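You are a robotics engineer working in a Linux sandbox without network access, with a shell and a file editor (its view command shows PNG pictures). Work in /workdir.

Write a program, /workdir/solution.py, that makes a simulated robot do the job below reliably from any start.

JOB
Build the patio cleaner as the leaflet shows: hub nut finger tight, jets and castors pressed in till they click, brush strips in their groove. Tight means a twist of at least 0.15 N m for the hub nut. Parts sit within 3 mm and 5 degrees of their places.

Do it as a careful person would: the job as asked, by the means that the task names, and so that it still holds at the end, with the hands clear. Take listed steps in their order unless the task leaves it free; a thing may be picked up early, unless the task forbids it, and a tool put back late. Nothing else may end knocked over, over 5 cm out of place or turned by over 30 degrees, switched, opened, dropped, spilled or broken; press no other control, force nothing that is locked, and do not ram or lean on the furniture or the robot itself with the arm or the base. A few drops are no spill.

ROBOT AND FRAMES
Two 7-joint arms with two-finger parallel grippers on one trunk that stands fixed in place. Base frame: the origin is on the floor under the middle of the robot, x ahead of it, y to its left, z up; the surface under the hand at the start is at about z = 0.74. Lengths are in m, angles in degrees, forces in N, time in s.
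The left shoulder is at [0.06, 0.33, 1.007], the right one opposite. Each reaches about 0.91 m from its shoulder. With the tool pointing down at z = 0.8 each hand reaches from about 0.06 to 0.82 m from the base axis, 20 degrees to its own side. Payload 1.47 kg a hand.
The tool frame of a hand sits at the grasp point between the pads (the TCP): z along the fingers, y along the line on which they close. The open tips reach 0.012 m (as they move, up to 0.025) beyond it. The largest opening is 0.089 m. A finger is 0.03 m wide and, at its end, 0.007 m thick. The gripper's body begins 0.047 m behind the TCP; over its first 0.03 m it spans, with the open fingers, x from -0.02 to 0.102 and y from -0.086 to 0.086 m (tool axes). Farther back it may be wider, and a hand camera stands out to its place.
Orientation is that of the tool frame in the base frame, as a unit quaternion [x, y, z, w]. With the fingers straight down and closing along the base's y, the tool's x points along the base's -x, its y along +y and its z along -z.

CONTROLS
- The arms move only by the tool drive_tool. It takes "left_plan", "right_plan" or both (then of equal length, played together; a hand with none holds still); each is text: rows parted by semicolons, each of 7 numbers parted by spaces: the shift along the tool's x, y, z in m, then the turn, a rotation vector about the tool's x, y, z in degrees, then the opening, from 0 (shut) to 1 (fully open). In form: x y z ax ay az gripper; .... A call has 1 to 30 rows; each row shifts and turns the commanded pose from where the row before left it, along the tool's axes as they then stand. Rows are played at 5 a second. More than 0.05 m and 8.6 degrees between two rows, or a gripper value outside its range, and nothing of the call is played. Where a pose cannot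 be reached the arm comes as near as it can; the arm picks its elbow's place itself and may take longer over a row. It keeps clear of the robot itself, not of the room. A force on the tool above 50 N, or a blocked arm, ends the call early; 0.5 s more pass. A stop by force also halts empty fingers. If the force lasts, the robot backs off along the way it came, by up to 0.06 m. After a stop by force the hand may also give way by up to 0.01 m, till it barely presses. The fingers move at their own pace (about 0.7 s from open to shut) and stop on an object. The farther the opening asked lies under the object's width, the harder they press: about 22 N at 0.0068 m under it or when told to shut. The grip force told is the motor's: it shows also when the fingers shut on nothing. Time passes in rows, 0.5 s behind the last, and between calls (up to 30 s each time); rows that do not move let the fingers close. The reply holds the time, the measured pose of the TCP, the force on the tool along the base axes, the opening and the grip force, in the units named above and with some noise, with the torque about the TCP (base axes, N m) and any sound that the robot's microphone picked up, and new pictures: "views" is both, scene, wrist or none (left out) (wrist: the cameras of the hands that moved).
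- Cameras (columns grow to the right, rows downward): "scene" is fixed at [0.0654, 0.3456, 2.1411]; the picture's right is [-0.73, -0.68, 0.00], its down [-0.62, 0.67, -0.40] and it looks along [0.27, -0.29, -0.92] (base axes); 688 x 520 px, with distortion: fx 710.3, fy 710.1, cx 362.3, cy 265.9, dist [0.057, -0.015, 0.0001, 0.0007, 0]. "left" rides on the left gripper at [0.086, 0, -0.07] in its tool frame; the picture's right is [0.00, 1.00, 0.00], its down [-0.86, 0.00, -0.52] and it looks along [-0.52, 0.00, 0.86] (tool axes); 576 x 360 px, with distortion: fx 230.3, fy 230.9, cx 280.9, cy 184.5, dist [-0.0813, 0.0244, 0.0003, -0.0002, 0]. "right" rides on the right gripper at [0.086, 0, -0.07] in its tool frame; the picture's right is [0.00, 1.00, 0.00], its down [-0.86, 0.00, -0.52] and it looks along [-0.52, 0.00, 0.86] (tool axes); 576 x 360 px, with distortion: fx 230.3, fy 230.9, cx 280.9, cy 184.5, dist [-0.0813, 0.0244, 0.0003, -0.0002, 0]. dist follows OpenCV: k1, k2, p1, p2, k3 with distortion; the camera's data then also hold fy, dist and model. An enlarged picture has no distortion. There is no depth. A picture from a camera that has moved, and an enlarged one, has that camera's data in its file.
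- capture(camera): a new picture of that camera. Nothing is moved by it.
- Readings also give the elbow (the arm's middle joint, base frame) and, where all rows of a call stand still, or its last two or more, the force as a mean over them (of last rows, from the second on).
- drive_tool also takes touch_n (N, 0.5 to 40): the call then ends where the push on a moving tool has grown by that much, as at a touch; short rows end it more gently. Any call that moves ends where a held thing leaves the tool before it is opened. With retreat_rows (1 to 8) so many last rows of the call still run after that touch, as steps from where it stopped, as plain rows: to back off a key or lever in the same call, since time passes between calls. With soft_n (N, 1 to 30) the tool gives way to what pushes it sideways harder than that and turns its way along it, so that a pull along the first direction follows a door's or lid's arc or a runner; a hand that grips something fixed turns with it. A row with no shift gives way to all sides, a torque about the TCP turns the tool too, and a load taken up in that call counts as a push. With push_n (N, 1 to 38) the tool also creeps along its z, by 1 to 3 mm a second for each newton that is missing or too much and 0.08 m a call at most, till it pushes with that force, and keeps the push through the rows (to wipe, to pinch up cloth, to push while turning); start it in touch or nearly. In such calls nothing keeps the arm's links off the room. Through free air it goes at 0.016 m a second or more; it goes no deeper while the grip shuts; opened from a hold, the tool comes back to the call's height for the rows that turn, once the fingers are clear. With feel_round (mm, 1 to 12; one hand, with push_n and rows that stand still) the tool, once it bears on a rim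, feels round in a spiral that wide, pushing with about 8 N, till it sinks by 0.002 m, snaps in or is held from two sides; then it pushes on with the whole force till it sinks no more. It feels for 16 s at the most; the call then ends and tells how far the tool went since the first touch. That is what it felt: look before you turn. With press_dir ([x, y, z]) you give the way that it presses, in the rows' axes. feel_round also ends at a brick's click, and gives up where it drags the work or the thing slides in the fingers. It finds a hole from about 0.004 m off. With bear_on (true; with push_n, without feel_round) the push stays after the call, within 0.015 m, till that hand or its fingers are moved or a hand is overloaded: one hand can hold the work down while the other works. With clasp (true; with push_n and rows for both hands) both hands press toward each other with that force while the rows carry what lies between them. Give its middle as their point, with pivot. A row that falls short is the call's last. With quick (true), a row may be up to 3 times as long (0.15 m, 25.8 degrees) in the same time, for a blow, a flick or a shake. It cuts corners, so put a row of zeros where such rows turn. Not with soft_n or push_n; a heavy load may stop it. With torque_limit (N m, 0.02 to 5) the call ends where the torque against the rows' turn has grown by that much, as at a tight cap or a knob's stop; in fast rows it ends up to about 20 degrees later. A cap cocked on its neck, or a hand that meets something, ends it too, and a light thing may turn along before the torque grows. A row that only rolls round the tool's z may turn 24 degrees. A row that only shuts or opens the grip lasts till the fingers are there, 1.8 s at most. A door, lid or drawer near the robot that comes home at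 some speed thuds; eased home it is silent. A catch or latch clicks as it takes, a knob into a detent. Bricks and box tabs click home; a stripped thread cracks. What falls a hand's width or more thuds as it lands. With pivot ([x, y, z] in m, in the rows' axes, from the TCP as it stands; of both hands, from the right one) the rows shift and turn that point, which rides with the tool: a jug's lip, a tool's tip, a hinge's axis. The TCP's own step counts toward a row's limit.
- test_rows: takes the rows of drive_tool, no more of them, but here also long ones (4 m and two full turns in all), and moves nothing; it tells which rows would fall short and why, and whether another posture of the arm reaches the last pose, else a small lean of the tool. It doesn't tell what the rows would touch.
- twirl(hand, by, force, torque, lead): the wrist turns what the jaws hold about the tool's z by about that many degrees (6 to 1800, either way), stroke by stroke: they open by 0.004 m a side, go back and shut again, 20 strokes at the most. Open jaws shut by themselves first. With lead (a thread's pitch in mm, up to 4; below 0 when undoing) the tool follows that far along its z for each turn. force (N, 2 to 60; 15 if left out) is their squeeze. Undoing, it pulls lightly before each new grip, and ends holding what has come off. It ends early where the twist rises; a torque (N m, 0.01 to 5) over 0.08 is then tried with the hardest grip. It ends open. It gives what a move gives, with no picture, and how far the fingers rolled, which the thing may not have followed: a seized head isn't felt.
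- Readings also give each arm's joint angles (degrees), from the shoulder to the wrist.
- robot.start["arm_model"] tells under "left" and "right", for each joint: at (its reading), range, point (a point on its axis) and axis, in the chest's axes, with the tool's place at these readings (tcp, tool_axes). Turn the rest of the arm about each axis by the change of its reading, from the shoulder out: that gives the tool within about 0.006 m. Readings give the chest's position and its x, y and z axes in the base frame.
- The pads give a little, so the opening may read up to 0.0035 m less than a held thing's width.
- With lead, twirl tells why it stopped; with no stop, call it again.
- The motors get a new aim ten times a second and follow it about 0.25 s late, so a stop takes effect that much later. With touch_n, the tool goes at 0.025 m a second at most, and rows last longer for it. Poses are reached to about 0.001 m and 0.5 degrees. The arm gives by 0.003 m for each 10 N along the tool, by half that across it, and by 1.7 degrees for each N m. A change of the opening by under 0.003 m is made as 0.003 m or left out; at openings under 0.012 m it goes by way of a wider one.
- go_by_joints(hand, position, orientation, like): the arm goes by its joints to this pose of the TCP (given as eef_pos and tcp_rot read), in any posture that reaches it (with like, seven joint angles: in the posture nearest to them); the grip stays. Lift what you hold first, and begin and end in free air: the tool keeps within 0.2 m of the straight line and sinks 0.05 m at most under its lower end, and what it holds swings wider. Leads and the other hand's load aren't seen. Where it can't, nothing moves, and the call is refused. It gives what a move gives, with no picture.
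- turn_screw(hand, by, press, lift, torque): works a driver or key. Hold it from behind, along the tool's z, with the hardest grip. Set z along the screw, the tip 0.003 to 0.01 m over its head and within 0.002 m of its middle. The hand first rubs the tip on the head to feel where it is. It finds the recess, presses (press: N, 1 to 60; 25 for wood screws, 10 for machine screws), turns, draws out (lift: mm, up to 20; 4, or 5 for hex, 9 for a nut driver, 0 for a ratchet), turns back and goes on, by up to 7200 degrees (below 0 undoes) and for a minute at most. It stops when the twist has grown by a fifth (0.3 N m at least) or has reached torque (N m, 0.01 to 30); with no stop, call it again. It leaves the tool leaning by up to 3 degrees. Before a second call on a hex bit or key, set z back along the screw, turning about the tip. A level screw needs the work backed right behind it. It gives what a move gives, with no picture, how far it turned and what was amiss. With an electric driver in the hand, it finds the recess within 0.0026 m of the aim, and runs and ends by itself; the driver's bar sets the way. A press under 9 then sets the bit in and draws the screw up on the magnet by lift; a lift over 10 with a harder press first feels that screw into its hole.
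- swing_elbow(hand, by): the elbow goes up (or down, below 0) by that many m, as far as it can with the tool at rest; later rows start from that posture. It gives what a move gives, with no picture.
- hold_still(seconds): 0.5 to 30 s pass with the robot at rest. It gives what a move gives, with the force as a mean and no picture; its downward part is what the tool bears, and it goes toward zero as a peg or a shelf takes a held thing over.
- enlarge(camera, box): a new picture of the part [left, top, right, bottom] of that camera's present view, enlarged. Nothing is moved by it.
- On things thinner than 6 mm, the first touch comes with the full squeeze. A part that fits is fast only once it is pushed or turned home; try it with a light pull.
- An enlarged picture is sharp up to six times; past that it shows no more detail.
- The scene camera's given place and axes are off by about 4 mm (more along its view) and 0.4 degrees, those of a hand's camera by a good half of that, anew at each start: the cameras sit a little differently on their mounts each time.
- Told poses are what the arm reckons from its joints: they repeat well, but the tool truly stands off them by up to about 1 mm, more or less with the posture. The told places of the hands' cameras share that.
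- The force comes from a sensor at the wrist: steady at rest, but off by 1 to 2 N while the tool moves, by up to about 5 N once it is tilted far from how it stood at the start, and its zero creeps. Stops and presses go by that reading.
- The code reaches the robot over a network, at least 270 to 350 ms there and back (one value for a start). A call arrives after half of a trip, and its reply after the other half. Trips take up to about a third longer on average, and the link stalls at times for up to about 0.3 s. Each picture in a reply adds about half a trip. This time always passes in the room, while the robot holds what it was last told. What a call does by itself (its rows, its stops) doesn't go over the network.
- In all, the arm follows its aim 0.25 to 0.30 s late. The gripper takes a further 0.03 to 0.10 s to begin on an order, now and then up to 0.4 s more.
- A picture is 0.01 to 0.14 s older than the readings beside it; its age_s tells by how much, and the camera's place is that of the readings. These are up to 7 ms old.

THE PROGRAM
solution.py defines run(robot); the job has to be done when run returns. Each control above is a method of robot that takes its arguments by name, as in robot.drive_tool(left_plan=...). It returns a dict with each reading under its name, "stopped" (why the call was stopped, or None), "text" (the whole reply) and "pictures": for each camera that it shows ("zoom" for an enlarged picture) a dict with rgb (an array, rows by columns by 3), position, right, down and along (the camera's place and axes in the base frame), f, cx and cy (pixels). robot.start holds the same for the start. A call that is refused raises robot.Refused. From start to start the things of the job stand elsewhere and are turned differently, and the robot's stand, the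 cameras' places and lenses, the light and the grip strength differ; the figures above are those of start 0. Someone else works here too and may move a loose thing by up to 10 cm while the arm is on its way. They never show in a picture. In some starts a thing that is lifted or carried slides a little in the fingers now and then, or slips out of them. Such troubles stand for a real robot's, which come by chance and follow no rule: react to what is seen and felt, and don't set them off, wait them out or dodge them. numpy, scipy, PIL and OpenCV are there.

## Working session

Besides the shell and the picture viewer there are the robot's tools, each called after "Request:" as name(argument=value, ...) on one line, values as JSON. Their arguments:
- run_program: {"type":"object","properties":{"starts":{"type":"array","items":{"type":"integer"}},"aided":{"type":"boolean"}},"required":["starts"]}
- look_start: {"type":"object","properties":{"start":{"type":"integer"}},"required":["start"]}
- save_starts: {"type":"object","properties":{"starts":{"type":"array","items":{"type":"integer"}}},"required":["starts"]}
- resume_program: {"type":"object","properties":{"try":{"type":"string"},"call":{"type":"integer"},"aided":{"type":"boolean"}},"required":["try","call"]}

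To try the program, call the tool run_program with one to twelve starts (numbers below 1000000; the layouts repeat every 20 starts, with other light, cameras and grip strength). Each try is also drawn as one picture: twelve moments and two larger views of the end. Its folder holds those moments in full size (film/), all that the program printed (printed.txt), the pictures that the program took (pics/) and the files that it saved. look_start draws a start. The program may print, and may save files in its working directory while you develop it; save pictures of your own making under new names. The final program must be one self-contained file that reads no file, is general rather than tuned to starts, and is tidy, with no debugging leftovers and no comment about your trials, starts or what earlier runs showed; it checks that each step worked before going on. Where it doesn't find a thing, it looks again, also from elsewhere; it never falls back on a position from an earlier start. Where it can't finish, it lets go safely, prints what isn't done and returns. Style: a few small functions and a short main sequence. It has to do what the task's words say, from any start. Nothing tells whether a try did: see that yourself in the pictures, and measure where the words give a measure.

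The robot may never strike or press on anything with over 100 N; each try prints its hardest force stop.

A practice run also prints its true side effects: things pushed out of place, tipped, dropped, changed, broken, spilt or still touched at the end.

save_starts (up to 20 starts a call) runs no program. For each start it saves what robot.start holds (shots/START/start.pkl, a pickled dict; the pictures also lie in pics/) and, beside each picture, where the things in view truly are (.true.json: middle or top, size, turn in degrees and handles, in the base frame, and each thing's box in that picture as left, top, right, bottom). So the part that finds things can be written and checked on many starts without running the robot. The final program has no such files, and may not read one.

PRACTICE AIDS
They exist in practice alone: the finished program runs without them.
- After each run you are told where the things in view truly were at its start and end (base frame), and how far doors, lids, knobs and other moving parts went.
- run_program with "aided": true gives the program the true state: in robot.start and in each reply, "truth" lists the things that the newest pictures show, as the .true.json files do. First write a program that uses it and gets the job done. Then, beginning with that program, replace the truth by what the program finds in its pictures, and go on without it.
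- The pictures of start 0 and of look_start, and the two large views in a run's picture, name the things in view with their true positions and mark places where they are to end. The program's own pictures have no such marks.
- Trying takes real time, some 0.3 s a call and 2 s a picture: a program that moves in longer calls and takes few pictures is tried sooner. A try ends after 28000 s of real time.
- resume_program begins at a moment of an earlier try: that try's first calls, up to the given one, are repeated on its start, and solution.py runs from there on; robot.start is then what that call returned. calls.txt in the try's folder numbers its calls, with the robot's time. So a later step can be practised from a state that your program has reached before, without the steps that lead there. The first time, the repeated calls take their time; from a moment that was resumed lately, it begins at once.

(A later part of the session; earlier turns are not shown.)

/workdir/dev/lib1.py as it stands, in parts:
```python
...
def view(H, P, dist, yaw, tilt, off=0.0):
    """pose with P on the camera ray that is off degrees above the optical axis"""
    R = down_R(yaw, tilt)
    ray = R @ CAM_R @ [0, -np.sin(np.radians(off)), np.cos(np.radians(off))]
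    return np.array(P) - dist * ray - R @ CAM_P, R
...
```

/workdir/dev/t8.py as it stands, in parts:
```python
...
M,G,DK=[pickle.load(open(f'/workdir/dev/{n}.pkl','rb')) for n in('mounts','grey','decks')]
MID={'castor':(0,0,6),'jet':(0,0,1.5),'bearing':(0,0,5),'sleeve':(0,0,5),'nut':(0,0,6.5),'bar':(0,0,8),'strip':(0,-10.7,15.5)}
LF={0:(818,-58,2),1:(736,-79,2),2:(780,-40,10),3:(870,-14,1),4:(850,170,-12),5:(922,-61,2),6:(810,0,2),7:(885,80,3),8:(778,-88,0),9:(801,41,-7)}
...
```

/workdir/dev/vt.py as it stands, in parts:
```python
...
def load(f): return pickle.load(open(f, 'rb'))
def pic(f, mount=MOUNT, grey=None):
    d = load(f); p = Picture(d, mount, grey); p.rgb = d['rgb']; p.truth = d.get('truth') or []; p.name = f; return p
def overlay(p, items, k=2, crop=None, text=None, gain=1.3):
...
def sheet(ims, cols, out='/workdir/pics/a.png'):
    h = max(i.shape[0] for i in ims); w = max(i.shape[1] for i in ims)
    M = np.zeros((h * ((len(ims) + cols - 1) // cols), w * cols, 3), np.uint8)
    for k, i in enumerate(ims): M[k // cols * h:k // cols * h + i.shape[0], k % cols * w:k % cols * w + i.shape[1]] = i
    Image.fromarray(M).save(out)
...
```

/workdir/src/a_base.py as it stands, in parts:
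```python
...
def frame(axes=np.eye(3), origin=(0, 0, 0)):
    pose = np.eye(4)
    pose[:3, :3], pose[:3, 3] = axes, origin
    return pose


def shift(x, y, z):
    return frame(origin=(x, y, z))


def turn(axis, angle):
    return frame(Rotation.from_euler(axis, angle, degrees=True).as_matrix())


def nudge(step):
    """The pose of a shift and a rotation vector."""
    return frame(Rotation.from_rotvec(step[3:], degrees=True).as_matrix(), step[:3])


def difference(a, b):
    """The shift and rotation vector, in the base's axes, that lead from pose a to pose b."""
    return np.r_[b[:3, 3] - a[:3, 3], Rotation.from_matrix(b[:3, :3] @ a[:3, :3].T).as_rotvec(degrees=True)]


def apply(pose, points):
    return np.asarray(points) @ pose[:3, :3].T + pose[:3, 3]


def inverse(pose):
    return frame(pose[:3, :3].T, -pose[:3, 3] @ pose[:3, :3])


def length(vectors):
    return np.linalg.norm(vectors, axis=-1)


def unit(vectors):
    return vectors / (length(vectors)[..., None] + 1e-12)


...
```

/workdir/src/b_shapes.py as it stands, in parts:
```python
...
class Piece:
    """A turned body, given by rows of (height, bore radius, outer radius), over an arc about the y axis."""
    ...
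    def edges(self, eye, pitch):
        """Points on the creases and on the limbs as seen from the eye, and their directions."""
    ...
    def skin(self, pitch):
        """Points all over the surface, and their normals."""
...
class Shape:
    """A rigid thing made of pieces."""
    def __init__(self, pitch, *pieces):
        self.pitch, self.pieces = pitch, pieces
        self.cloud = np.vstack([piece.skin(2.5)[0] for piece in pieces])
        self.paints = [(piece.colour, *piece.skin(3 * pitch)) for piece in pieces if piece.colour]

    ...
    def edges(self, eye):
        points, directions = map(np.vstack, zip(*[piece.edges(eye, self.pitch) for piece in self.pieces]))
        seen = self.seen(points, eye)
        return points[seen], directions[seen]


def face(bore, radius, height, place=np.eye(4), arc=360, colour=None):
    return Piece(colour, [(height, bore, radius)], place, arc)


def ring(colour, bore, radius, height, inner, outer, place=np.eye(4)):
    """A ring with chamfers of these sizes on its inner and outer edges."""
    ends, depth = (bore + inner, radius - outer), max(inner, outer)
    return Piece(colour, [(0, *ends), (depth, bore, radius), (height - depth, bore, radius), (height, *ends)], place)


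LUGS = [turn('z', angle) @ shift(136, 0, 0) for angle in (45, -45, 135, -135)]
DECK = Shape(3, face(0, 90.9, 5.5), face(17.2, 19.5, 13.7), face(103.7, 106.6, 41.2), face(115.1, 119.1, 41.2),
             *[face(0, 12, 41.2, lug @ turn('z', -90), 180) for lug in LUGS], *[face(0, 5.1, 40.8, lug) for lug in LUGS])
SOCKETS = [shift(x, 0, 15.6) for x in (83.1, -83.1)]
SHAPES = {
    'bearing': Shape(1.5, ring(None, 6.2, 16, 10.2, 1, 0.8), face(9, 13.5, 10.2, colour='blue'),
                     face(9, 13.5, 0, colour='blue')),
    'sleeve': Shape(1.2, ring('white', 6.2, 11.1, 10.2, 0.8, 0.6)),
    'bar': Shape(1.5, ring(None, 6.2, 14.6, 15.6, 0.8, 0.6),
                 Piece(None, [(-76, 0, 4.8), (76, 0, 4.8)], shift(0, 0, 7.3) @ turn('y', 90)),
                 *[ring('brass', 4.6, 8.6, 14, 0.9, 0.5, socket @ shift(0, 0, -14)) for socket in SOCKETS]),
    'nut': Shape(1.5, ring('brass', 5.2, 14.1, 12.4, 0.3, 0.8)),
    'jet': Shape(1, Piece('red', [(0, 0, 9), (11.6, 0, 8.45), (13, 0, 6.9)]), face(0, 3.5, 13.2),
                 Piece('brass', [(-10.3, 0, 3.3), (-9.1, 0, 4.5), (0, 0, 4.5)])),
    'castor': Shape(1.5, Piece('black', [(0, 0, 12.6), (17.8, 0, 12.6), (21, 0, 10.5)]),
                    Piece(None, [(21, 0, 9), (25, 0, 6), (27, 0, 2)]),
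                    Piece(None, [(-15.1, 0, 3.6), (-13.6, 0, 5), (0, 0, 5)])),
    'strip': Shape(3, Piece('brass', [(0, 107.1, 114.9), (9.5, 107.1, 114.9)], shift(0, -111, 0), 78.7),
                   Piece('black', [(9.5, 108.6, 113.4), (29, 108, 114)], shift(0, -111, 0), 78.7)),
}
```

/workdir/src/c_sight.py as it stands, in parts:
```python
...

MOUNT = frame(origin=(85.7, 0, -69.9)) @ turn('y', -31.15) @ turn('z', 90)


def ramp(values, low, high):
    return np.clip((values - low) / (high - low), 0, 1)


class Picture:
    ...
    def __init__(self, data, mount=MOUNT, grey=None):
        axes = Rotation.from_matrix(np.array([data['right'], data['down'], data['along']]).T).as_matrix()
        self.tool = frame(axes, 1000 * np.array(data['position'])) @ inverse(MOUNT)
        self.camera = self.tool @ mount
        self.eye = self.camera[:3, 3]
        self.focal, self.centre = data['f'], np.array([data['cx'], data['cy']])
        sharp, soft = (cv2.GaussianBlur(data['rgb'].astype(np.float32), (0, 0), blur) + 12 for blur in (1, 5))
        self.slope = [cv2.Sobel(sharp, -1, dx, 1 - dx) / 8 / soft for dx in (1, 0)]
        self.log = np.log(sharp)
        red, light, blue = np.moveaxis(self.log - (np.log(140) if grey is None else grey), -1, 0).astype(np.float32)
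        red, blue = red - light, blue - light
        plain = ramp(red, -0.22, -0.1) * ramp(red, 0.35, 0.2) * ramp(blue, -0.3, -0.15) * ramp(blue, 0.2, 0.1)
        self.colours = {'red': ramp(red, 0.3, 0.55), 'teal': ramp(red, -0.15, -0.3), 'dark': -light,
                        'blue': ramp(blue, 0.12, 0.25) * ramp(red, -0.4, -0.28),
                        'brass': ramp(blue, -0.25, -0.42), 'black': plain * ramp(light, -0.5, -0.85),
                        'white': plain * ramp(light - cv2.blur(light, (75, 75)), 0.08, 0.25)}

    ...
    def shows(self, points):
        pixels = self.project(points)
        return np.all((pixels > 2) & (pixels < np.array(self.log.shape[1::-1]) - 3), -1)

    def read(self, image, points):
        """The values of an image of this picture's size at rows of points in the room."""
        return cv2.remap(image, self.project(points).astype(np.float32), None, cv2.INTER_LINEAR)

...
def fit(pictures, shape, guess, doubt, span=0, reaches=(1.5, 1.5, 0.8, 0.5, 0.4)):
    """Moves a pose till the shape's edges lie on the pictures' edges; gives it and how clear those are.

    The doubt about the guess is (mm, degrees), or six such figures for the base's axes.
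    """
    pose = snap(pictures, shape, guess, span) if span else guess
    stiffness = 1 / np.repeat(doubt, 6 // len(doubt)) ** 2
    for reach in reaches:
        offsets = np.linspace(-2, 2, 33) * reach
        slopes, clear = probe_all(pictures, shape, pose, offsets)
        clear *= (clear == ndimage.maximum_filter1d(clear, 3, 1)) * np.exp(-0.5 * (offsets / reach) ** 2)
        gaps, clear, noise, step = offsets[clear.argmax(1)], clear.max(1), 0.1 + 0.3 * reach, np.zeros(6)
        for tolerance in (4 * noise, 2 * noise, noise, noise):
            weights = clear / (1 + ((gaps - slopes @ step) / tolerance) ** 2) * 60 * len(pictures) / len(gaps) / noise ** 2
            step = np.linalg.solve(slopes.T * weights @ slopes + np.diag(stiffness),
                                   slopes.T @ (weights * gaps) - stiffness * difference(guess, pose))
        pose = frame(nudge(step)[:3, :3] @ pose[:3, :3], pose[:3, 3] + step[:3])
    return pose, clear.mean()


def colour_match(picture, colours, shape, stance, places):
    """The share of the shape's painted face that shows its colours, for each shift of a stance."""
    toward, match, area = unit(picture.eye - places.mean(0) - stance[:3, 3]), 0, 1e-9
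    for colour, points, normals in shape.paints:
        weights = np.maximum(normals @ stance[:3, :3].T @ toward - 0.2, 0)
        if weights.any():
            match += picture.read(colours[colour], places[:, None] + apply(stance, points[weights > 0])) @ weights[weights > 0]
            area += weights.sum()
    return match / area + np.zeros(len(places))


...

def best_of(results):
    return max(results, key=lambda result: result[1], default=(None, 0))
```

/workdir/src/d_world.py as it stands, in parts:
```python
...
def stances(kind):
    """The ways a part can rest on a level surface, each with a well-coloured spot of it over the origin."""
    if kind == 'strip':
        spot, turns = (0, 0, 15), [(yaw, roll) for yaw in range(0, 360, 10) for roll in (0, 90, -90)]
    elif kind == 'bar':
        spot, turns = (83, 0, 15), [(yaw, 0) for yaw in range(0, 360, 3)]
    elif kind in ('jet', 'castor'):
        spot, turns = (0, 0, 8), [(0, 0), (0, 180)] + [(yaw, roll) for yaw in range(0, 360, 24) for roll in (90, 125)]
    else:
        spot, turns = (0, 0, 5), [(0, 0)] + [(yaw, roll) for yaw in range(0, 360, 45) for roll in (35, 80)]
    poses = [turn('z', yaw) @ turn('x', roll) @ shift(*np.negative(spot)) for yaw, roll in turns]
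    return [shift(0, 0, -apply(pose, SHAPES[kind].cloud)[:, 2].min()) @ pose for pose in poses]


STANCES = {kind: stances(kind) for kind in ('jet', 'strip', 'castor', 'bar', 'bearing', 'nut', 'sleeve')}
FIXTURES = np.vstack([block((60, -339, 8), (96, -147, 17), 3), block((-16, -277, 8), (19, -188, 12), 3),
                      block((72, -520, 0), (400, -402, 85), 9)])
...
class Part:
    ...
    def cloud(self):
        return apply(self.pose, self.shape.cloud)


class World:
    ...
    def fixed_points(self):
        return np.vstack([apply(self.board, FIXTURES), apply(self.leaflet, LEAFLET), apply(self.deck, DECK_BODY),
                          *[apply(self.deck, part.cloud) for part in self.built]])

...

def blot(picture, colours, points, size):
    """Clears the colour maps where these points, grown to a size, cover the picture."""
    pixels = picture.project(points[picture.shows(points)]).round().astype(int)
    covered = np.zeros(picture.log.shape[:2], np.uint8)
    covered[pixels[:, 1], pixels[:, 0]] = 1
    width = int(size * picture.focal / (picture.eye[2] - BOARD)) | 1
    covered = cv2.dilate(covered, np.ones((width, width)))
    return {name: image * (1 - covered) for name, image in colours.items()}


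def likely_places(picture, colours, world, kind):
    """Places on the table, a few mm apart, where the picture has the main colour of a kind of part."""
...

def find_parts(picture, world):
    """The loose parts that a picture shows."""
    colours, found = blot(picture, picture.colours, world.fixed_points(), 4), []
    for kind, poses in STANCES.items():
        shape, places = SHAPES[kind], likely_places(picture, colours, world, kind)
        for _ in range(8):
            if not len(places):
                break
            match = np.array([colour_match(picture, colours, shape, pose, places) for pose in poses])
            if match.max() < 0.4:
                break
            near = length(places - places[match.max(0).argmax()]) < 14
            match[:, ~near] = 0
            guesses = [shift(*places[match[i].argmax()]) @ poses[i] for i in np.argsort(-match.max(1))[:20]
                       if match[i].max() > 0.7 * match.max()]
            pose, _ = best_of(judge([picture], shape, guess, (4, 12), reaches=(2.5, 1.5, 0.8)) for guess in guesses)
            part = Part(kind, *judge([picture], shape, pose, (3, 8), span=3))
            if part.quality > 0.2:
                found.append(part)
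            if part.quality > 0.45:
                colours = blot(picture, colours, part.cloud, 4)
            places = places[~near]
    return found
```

View /workdir/pics/a.png

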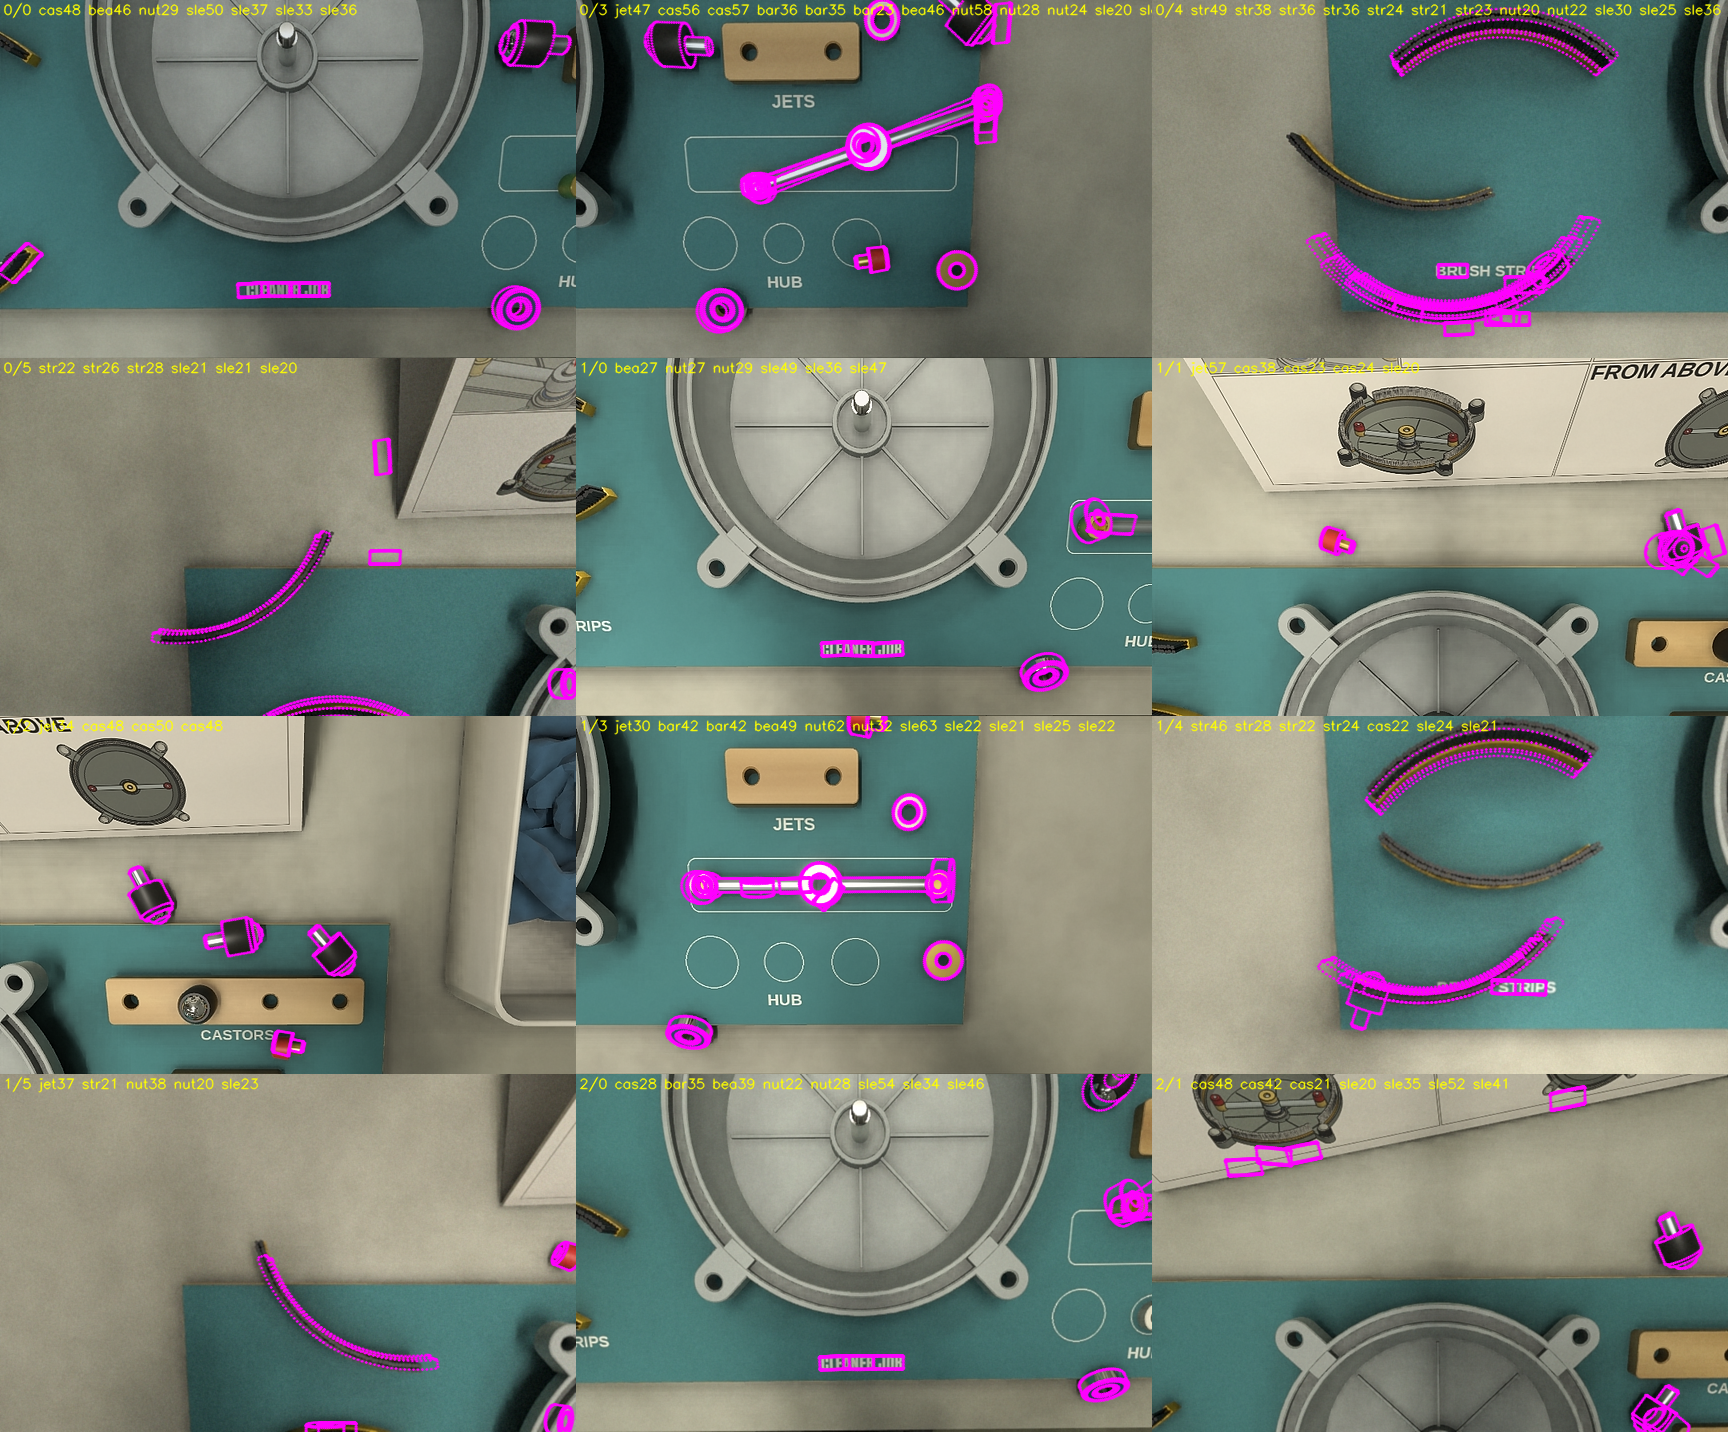

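```bash
cd /workdir; cat > dev/t9.py <<'E'
exec(open('/workdir/dev/vt.py').read())
M,G,DK=[pickle.load(open(f'/workdir/dev/{n}.pkl','rb')) for n in('mounts','grey','decks')]
ims=[]; S=SHAPES['strip']; E=[]
for s in (0,2,4,6,7,8,9):
  for f in sorted(glob.glob(f'/workdir/runs/007_start{s}/p*_tile.pkl'))[4:5]+sorted(glob.glob(f'/workdir/runs/007_start{s}/p*_strip.pkl'))[:1]:
    p=pic(f,M[s,'left'],G[s,'left'])
    for t in p.truth:
        if 'strip' not in t['name'] or t['tilt']>0: continue
        T=shift(t['centre'][0]*1000,t['centre'][1]*1000,750)@turn('z',t['yaw'])@shift(0,10.7,0)
        if not p.shows(apply(T,S.cloud)).all(): continue
        Q,sc=fit([p],S,T,(2,2,.1,.02,.02,1),span=0); E.append(difference(T,Q)); E[-1][:3]=T[:3,:3].T@E[-1][:3]
        if len(ims)<8: ims.append(overlay(p,[(S,Q)],3,(900,420),'%.2f'%sc))
print(np.median(E,0),np.std(E,0), t['size'])
sheet(ims,2)
E
python3 dev/t9.py
```

```text
[-0.16  0.22 -0.   -0.   -0.    0.02] [0.66 0.51 0.   0.   0.   0.54] [0.72, 0.31, 0.028]
```

View /workdir/pics/a.png

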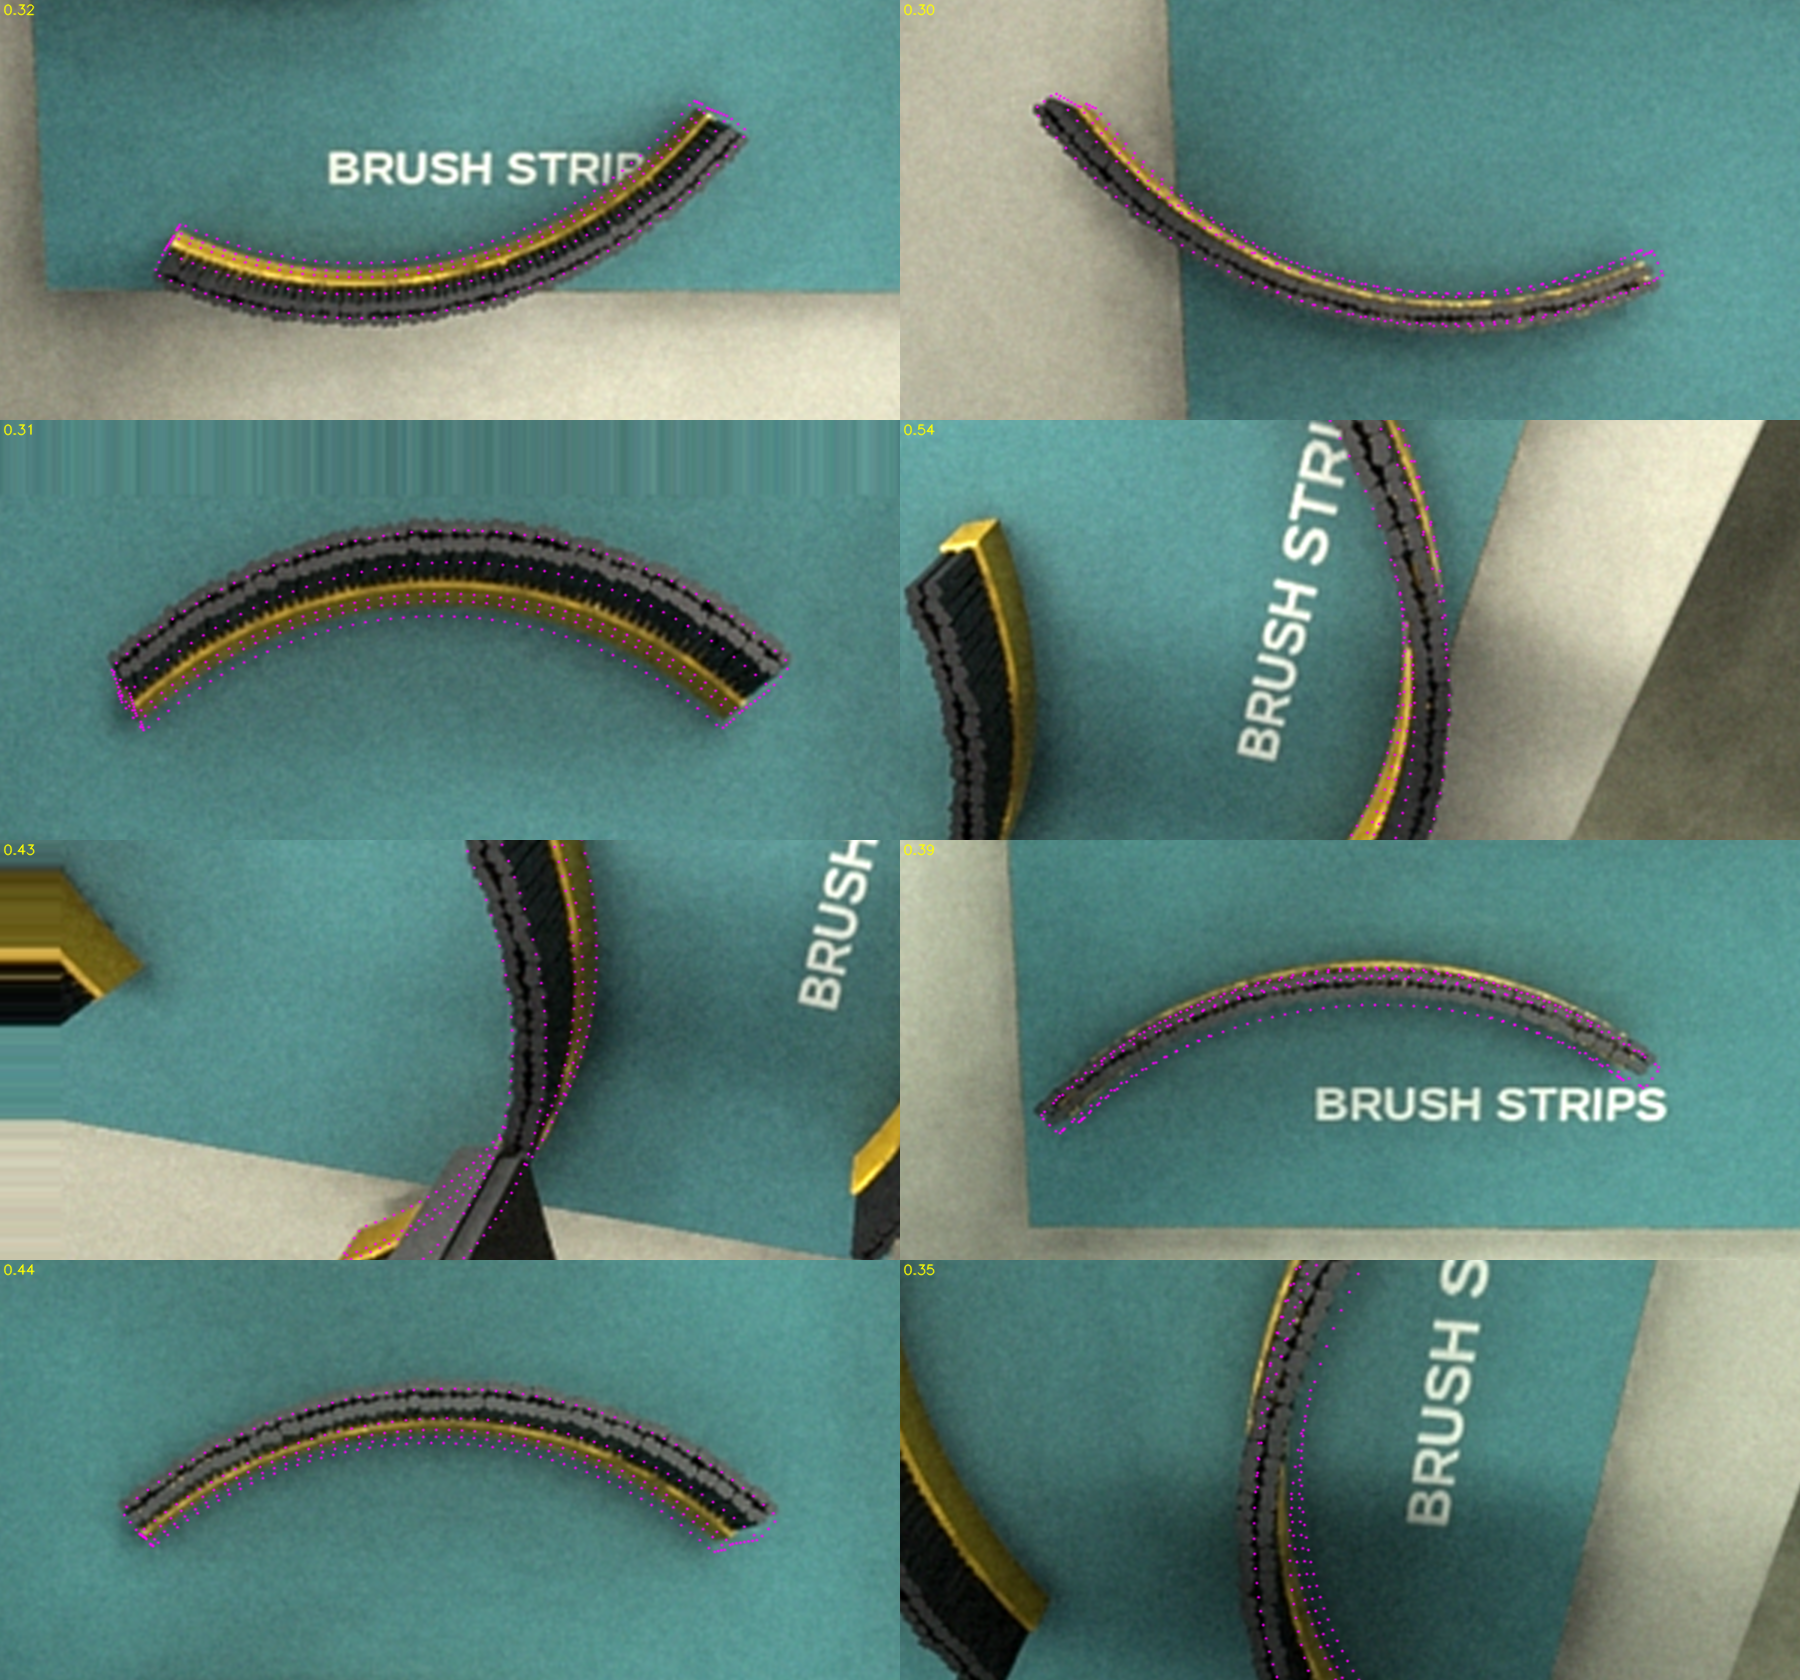

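```bash
cd /workdir; python3 - <<'E'
s=open('src/c_sight.py').read()
s=s.replace("""                        'white': plain""","""                        'grey': plain * ramp(light, -0.2, -0.42),
                        'white': plain""")
s=s.replace("pose = frame(nudge(step)[:3, :3] @ pose[:3, :3], pose[:3, 3] + step[:3])","pose = stepped(pose, step)")
a=s.index('def colour_match'); b=s.index('def best_of')
s=s[:a]+'''def colour_match(picture, colours, shape, pose, steps):
    """For each small step from a pose: how much painted face shows its colour, and how much is in view."""
    eye, match, area = apply(inverse(pose), picture.eye - steps[:, :3].mean(0)), 0 * steps[:, 0], 1e-9
    for colour, points, normals in shape.paints:
        seen = shape.seen(points, eye)
        if seen.any():
            arms, normals, toward = (v[seen] @ pose[:3, :3].T for v in (points, normals, unit(eye - points)))
            turns = np.radians(steps[:, 3:])
            weights = np.maximum((normals * toward).sum(1) + turns @ np.cross(normals, toward).T, 0)
            moved = pose[:3, 3] + steps[:, None, :3] + arms + np.einsum('ki,nij->knj', turns, np.cross(np.eye(3), arms[:, None]), optimize=True)
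            match, area = match + (weights * picture.read(colours[colour], moved)).sum(1), area + weights.sum(1)
    return match, area


def settle(pictures, shape, guess, doubt):
    """Moves a pose by trial till the shape's paint covers most of its colours in the pictures."""
    pose, doubt = guess, np.repeat(doubt, 6 // len(doubt))
    for size in (1, 0.8, 0.6, 0.4, 0.3, 0.2):
        steps = TRIALS * doubt * size
        match, area = np.sum([colour_match(picture, picture.colours, shape, pose, steps) for picture in pictures], 0)
        gain = (match - 0.45 * area) / area.mean() - 0.01 * (((difference(guess, pose) + steps) / doubt) ** 2).sum(1)
        pose = stepped(pose, steps[np.argsort(gain)[-12:]].mean(0))
    return pose


def judge(pictures, shape, guess, doubt, **options):
    """Like fit, but rated by both edges and colours."""
    pose, clear = fit(pictures, shape, guess, doubt, **options)
    match, area = np.sum([colour_match(p, p.colours, shape, pose, np.zeros((1, 6))) for p in pictures], 0)
    return pose, clear * ramp(match[0] / area[0], -0.2, 0.75)


'''+s[b:]
s=s.replace("0 * steps[:, 0], 1e-9","np.zeros(len(steps)), np.full(len(steps), 1e-9)")
s=s.replace("""turn('z', 90)

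""","""turn('z', 90)
TRIALS = np.random.default_rng(0).normal(size=(100, 6)).repeat(2, 0) * np.tile([[1], [-1]], (100, 1))

""",1)
open('src/c_sight.py','w').write(s)
s=open('src/a_base.py').read()
s=s.replace('''def apply(''','''def stepped(pose, step):
    """The pose that lies this difference away."""
    return frame(nudge(step)[:3, :3] @ pose[:3, :3], pose[:3, 3] + step[:3])


def apply(''')
open('src/a_base.py','w').write(s)
s=open('src/b_shapes.py').read()
a=s.index('def face')
s=s[:a]+'''def face(bore, radius, height, place=np.eye(4), arc=360, colour=None):
    return Piece(colour, [(height, bore, radius)], place, arc)


def ring(bore, radius, height, inner, outer, place=np.eye(4)):
    """A ring with chamfers of these sizes on its inner and outer edges."""
    ends, depth = (bore + inner, radius - outer), max(inner, outer)
    return Piece(None, [(0, *ends), (depth, bore, radius), (height - depth, bore, radius), (height, *ends)], place)


LUGS = [turn('z', angle) @ shift(136, 0, 0) for angle in (45, -45, 135, -135)]
DECK = Shape(3, face(0, 90.9, 5.5), face(17.2, 19.5, 13.7), face(103.7, 106.6, 41.2), face(115.1, 119.1, 41.2),
             *[face(0, 12, 41.2, lug @ turn('z', -90), 180) for lug in LUGS], *[face(0, 5.1, 40.8, lug) for lug in LUGS])
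SOCKETS = [shift(x, 0, 15.6) for x in (83.1, -83.1)]
SHAPES = {
    'bearing': Shape(1.5, ring(6.2, 16, 10.2, 1, 0.8), face(9, 13.5, 10.2, colour='blue')),
    'sleeve': Shape(1.2, ring(6.2, 11.1, 10.2, 0.8, 0.6), face(7, 10.5, 10.2, colour='white')),
    'bar': Shape(1.5, ring(6.2, 14.6, 15.6, 0.8, 0.6),
                 Piece(None, [(-76, 0, 4.8), (76, 0, 4.8)], shift(0, 0, 7.3) @ turn('y', 90)),
                 *[ring(4.6, 8.6, 14, 0.9, 0.5, socket @ shift(0, 0, -14)) for socket in SOCKETS],
                 *[face(5.5, 8.1, 0, socket, colour='brass') for socket in SOCKETS]),
    'nut': Shape(1.5, ring(5.2, 14.1, 12.4, 0.3, 0.8), face(5.5, 13.3, 12.4, colour='brass')),
    'jet': Shape(1, Piece('red', [(0, 0, 9), (11.6, 0, 8.45), (13, 0, 6.9)]), face(0, 3.5, 13.2),
                 Piece('brass', [(-10.3, 0, 3.3), (-9.1, 0, 4.5), (0, 0, 4.5)])),
    'castor': Shape(1.5, Piece('black', [(0, 0, 12.6), (17.8, 0, 12.6), (21, 0, 10.5)]),
                    Piece(None, [(21, 0, 9), (26.5, 0, 3.5)]),
                    Piece(None, [(-15.1, 0, 3.6), (-13.6, 0, 5), (0, 0, 5)])),
    'strip': Shape(2.5, Piece('grey', [(9.5, 108.4, 113.6), (30, 107.4, 114.6)], shift(0, -111, 0), 78),
                   Piece('brass', [(0, 107.1, 114.9), (9.5, 107.1, 114.9)], shift(0, -111, 0), 78.7)),
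}

'''
s=s.replace("piece.skin(3 * pitch)","piece.skin(2 * pitch)")
open('src/b_shapes.py','w').write(s)
s=open('src/d_world.py').read()
s=s.replace("[(yaw, roll) for yaw in range(0, 360, 45) for roll in (35, 80)]","[(yaw, 35) for yaw in range(0, 360, 45)]")
s=s.replace("def blot(picture, colours, points, size):","def blot(picture, colours, points, size, names=None):")
s=s.replace("return {name: image * (1 - covered) for name, image in colours.items()}","return {**colours, **{name: colours[name] * (1 - covered) for name in names or colours}}")
a=s.index('def find_parts')
s=s[:a]+'''def find_parts(picture, world):
    """The loose parts that a picture shows."""
    colours, found = blot(picture, picture.colours, world.fixed_points(), 4, ('brass', 'white', 'grey')), []
    for kind, poses in STANCES.items():
        shape, places = SHAPES[kind], likely_places(picture, colours, world, kind)
        if not len(places):
            continue
        match = np.array([np.divide(*colour_match(picture, colours, shape, pose, np.c_[places, 0 * places])) for pose in poses])
        for _ in range(8):
            if match.max() < 0.45:
                break
            near = length(places - places[match.max(0).argmax()]) < 14
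            local = match * near
            guesses = [shift(*places[local[i].argmax()]) @ poses[i] for i in np.argsort(-local.max(1))[:TRIES[kind]]
                       if local[i].max() > 0.7 * local.max()]
            pose, _ = best_of(judge([picture], shape, settle([picture], shape, guess, (3, 7)), (2, 6), reaches=(1.5, 0.8)) for guess in guesses)
            part = Part(kind, *judge([picture], shape, pose, (2, 6), span=3))
            if part.quality > 0.25:
                found.append(part)
            if part.quality > 0.35:
                colours = blot(picture, colours, part.cloud, 4)
                near |= length(places[:, None, :2] - part.cloud[::9, :2]).min(1) < 14
            match[:, near] = 0
    return found

'''
s=s.replace("FIXTURES =","TRIES = dict(jet=5,strip=4,castor=16,bar=2,bearing=4,nut=2,sleeve=2)\nFIXTURES =")
open('src/d_world.py','w').write(s)
E
sed -i 's/(0,-10.7,15.5)/(0,-12.3,15.5)/' dev/t8.py; python3 dev/t8.py "range(10)"
```

```text
bearing 20 q [0.37 0.43 0.48] err [ 2.4   8.92 11.13] tilt [ 1.41 10.04 36.11] false []
sleeve 14 q [0.33 0.43 0.55] err [3.96 6.79 8.82] tilt [13.86 32.9  35.07] false [0.37, 0.35, 0.35, 0.35, 0.35, 0.34, 0.34, 0.34, 0.33, 0.33]
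bar 15 q [0.29 0.33 0.35] err [1.55 2.48 5.35] tilt [5.31 8.19 9.31] false [0.26, 0.25]
nut 8 q [0.26 0.47 0.59] err [1.71 5.07 5.68] tilt [12.09 29.64 40.41] false [0.31, 0.31, 0.31, 0.3, 0.3, 0.3, 0.3, 0.29, 0.28, 0.28]
jet 27 q [0.33 0.43 0.49] err [2.56 4.43 9.4 ] tilt [ 2.08  4.67 84.17] false []
castor 56 q [0.27 0.34 0.47] err [ 3.4   5.43 11.71] tilt [ 1.2   7.94 84.01] false [0.45, 0.32, 0.28, 0.26, 0.25]
strip 38 q [0.27 0.38 0.48] err [ 3.    6.62 10.94] tilt [ 3.07  9.63 14.63] false [0.51, 0.44, 0.44, 0.29, 0.29, 0.28, 0.27, 0.26]
miss [(1, 2, 'castor'), (2, 2, 'castor'), (2, 5, 'strip'), (4, 3, 'nut'), (5, 2, 'castor'), (5, 4, 'strip'), (6, 3, 'nut'), (7, 3, 'nut')] 6.4s/pic 32
```

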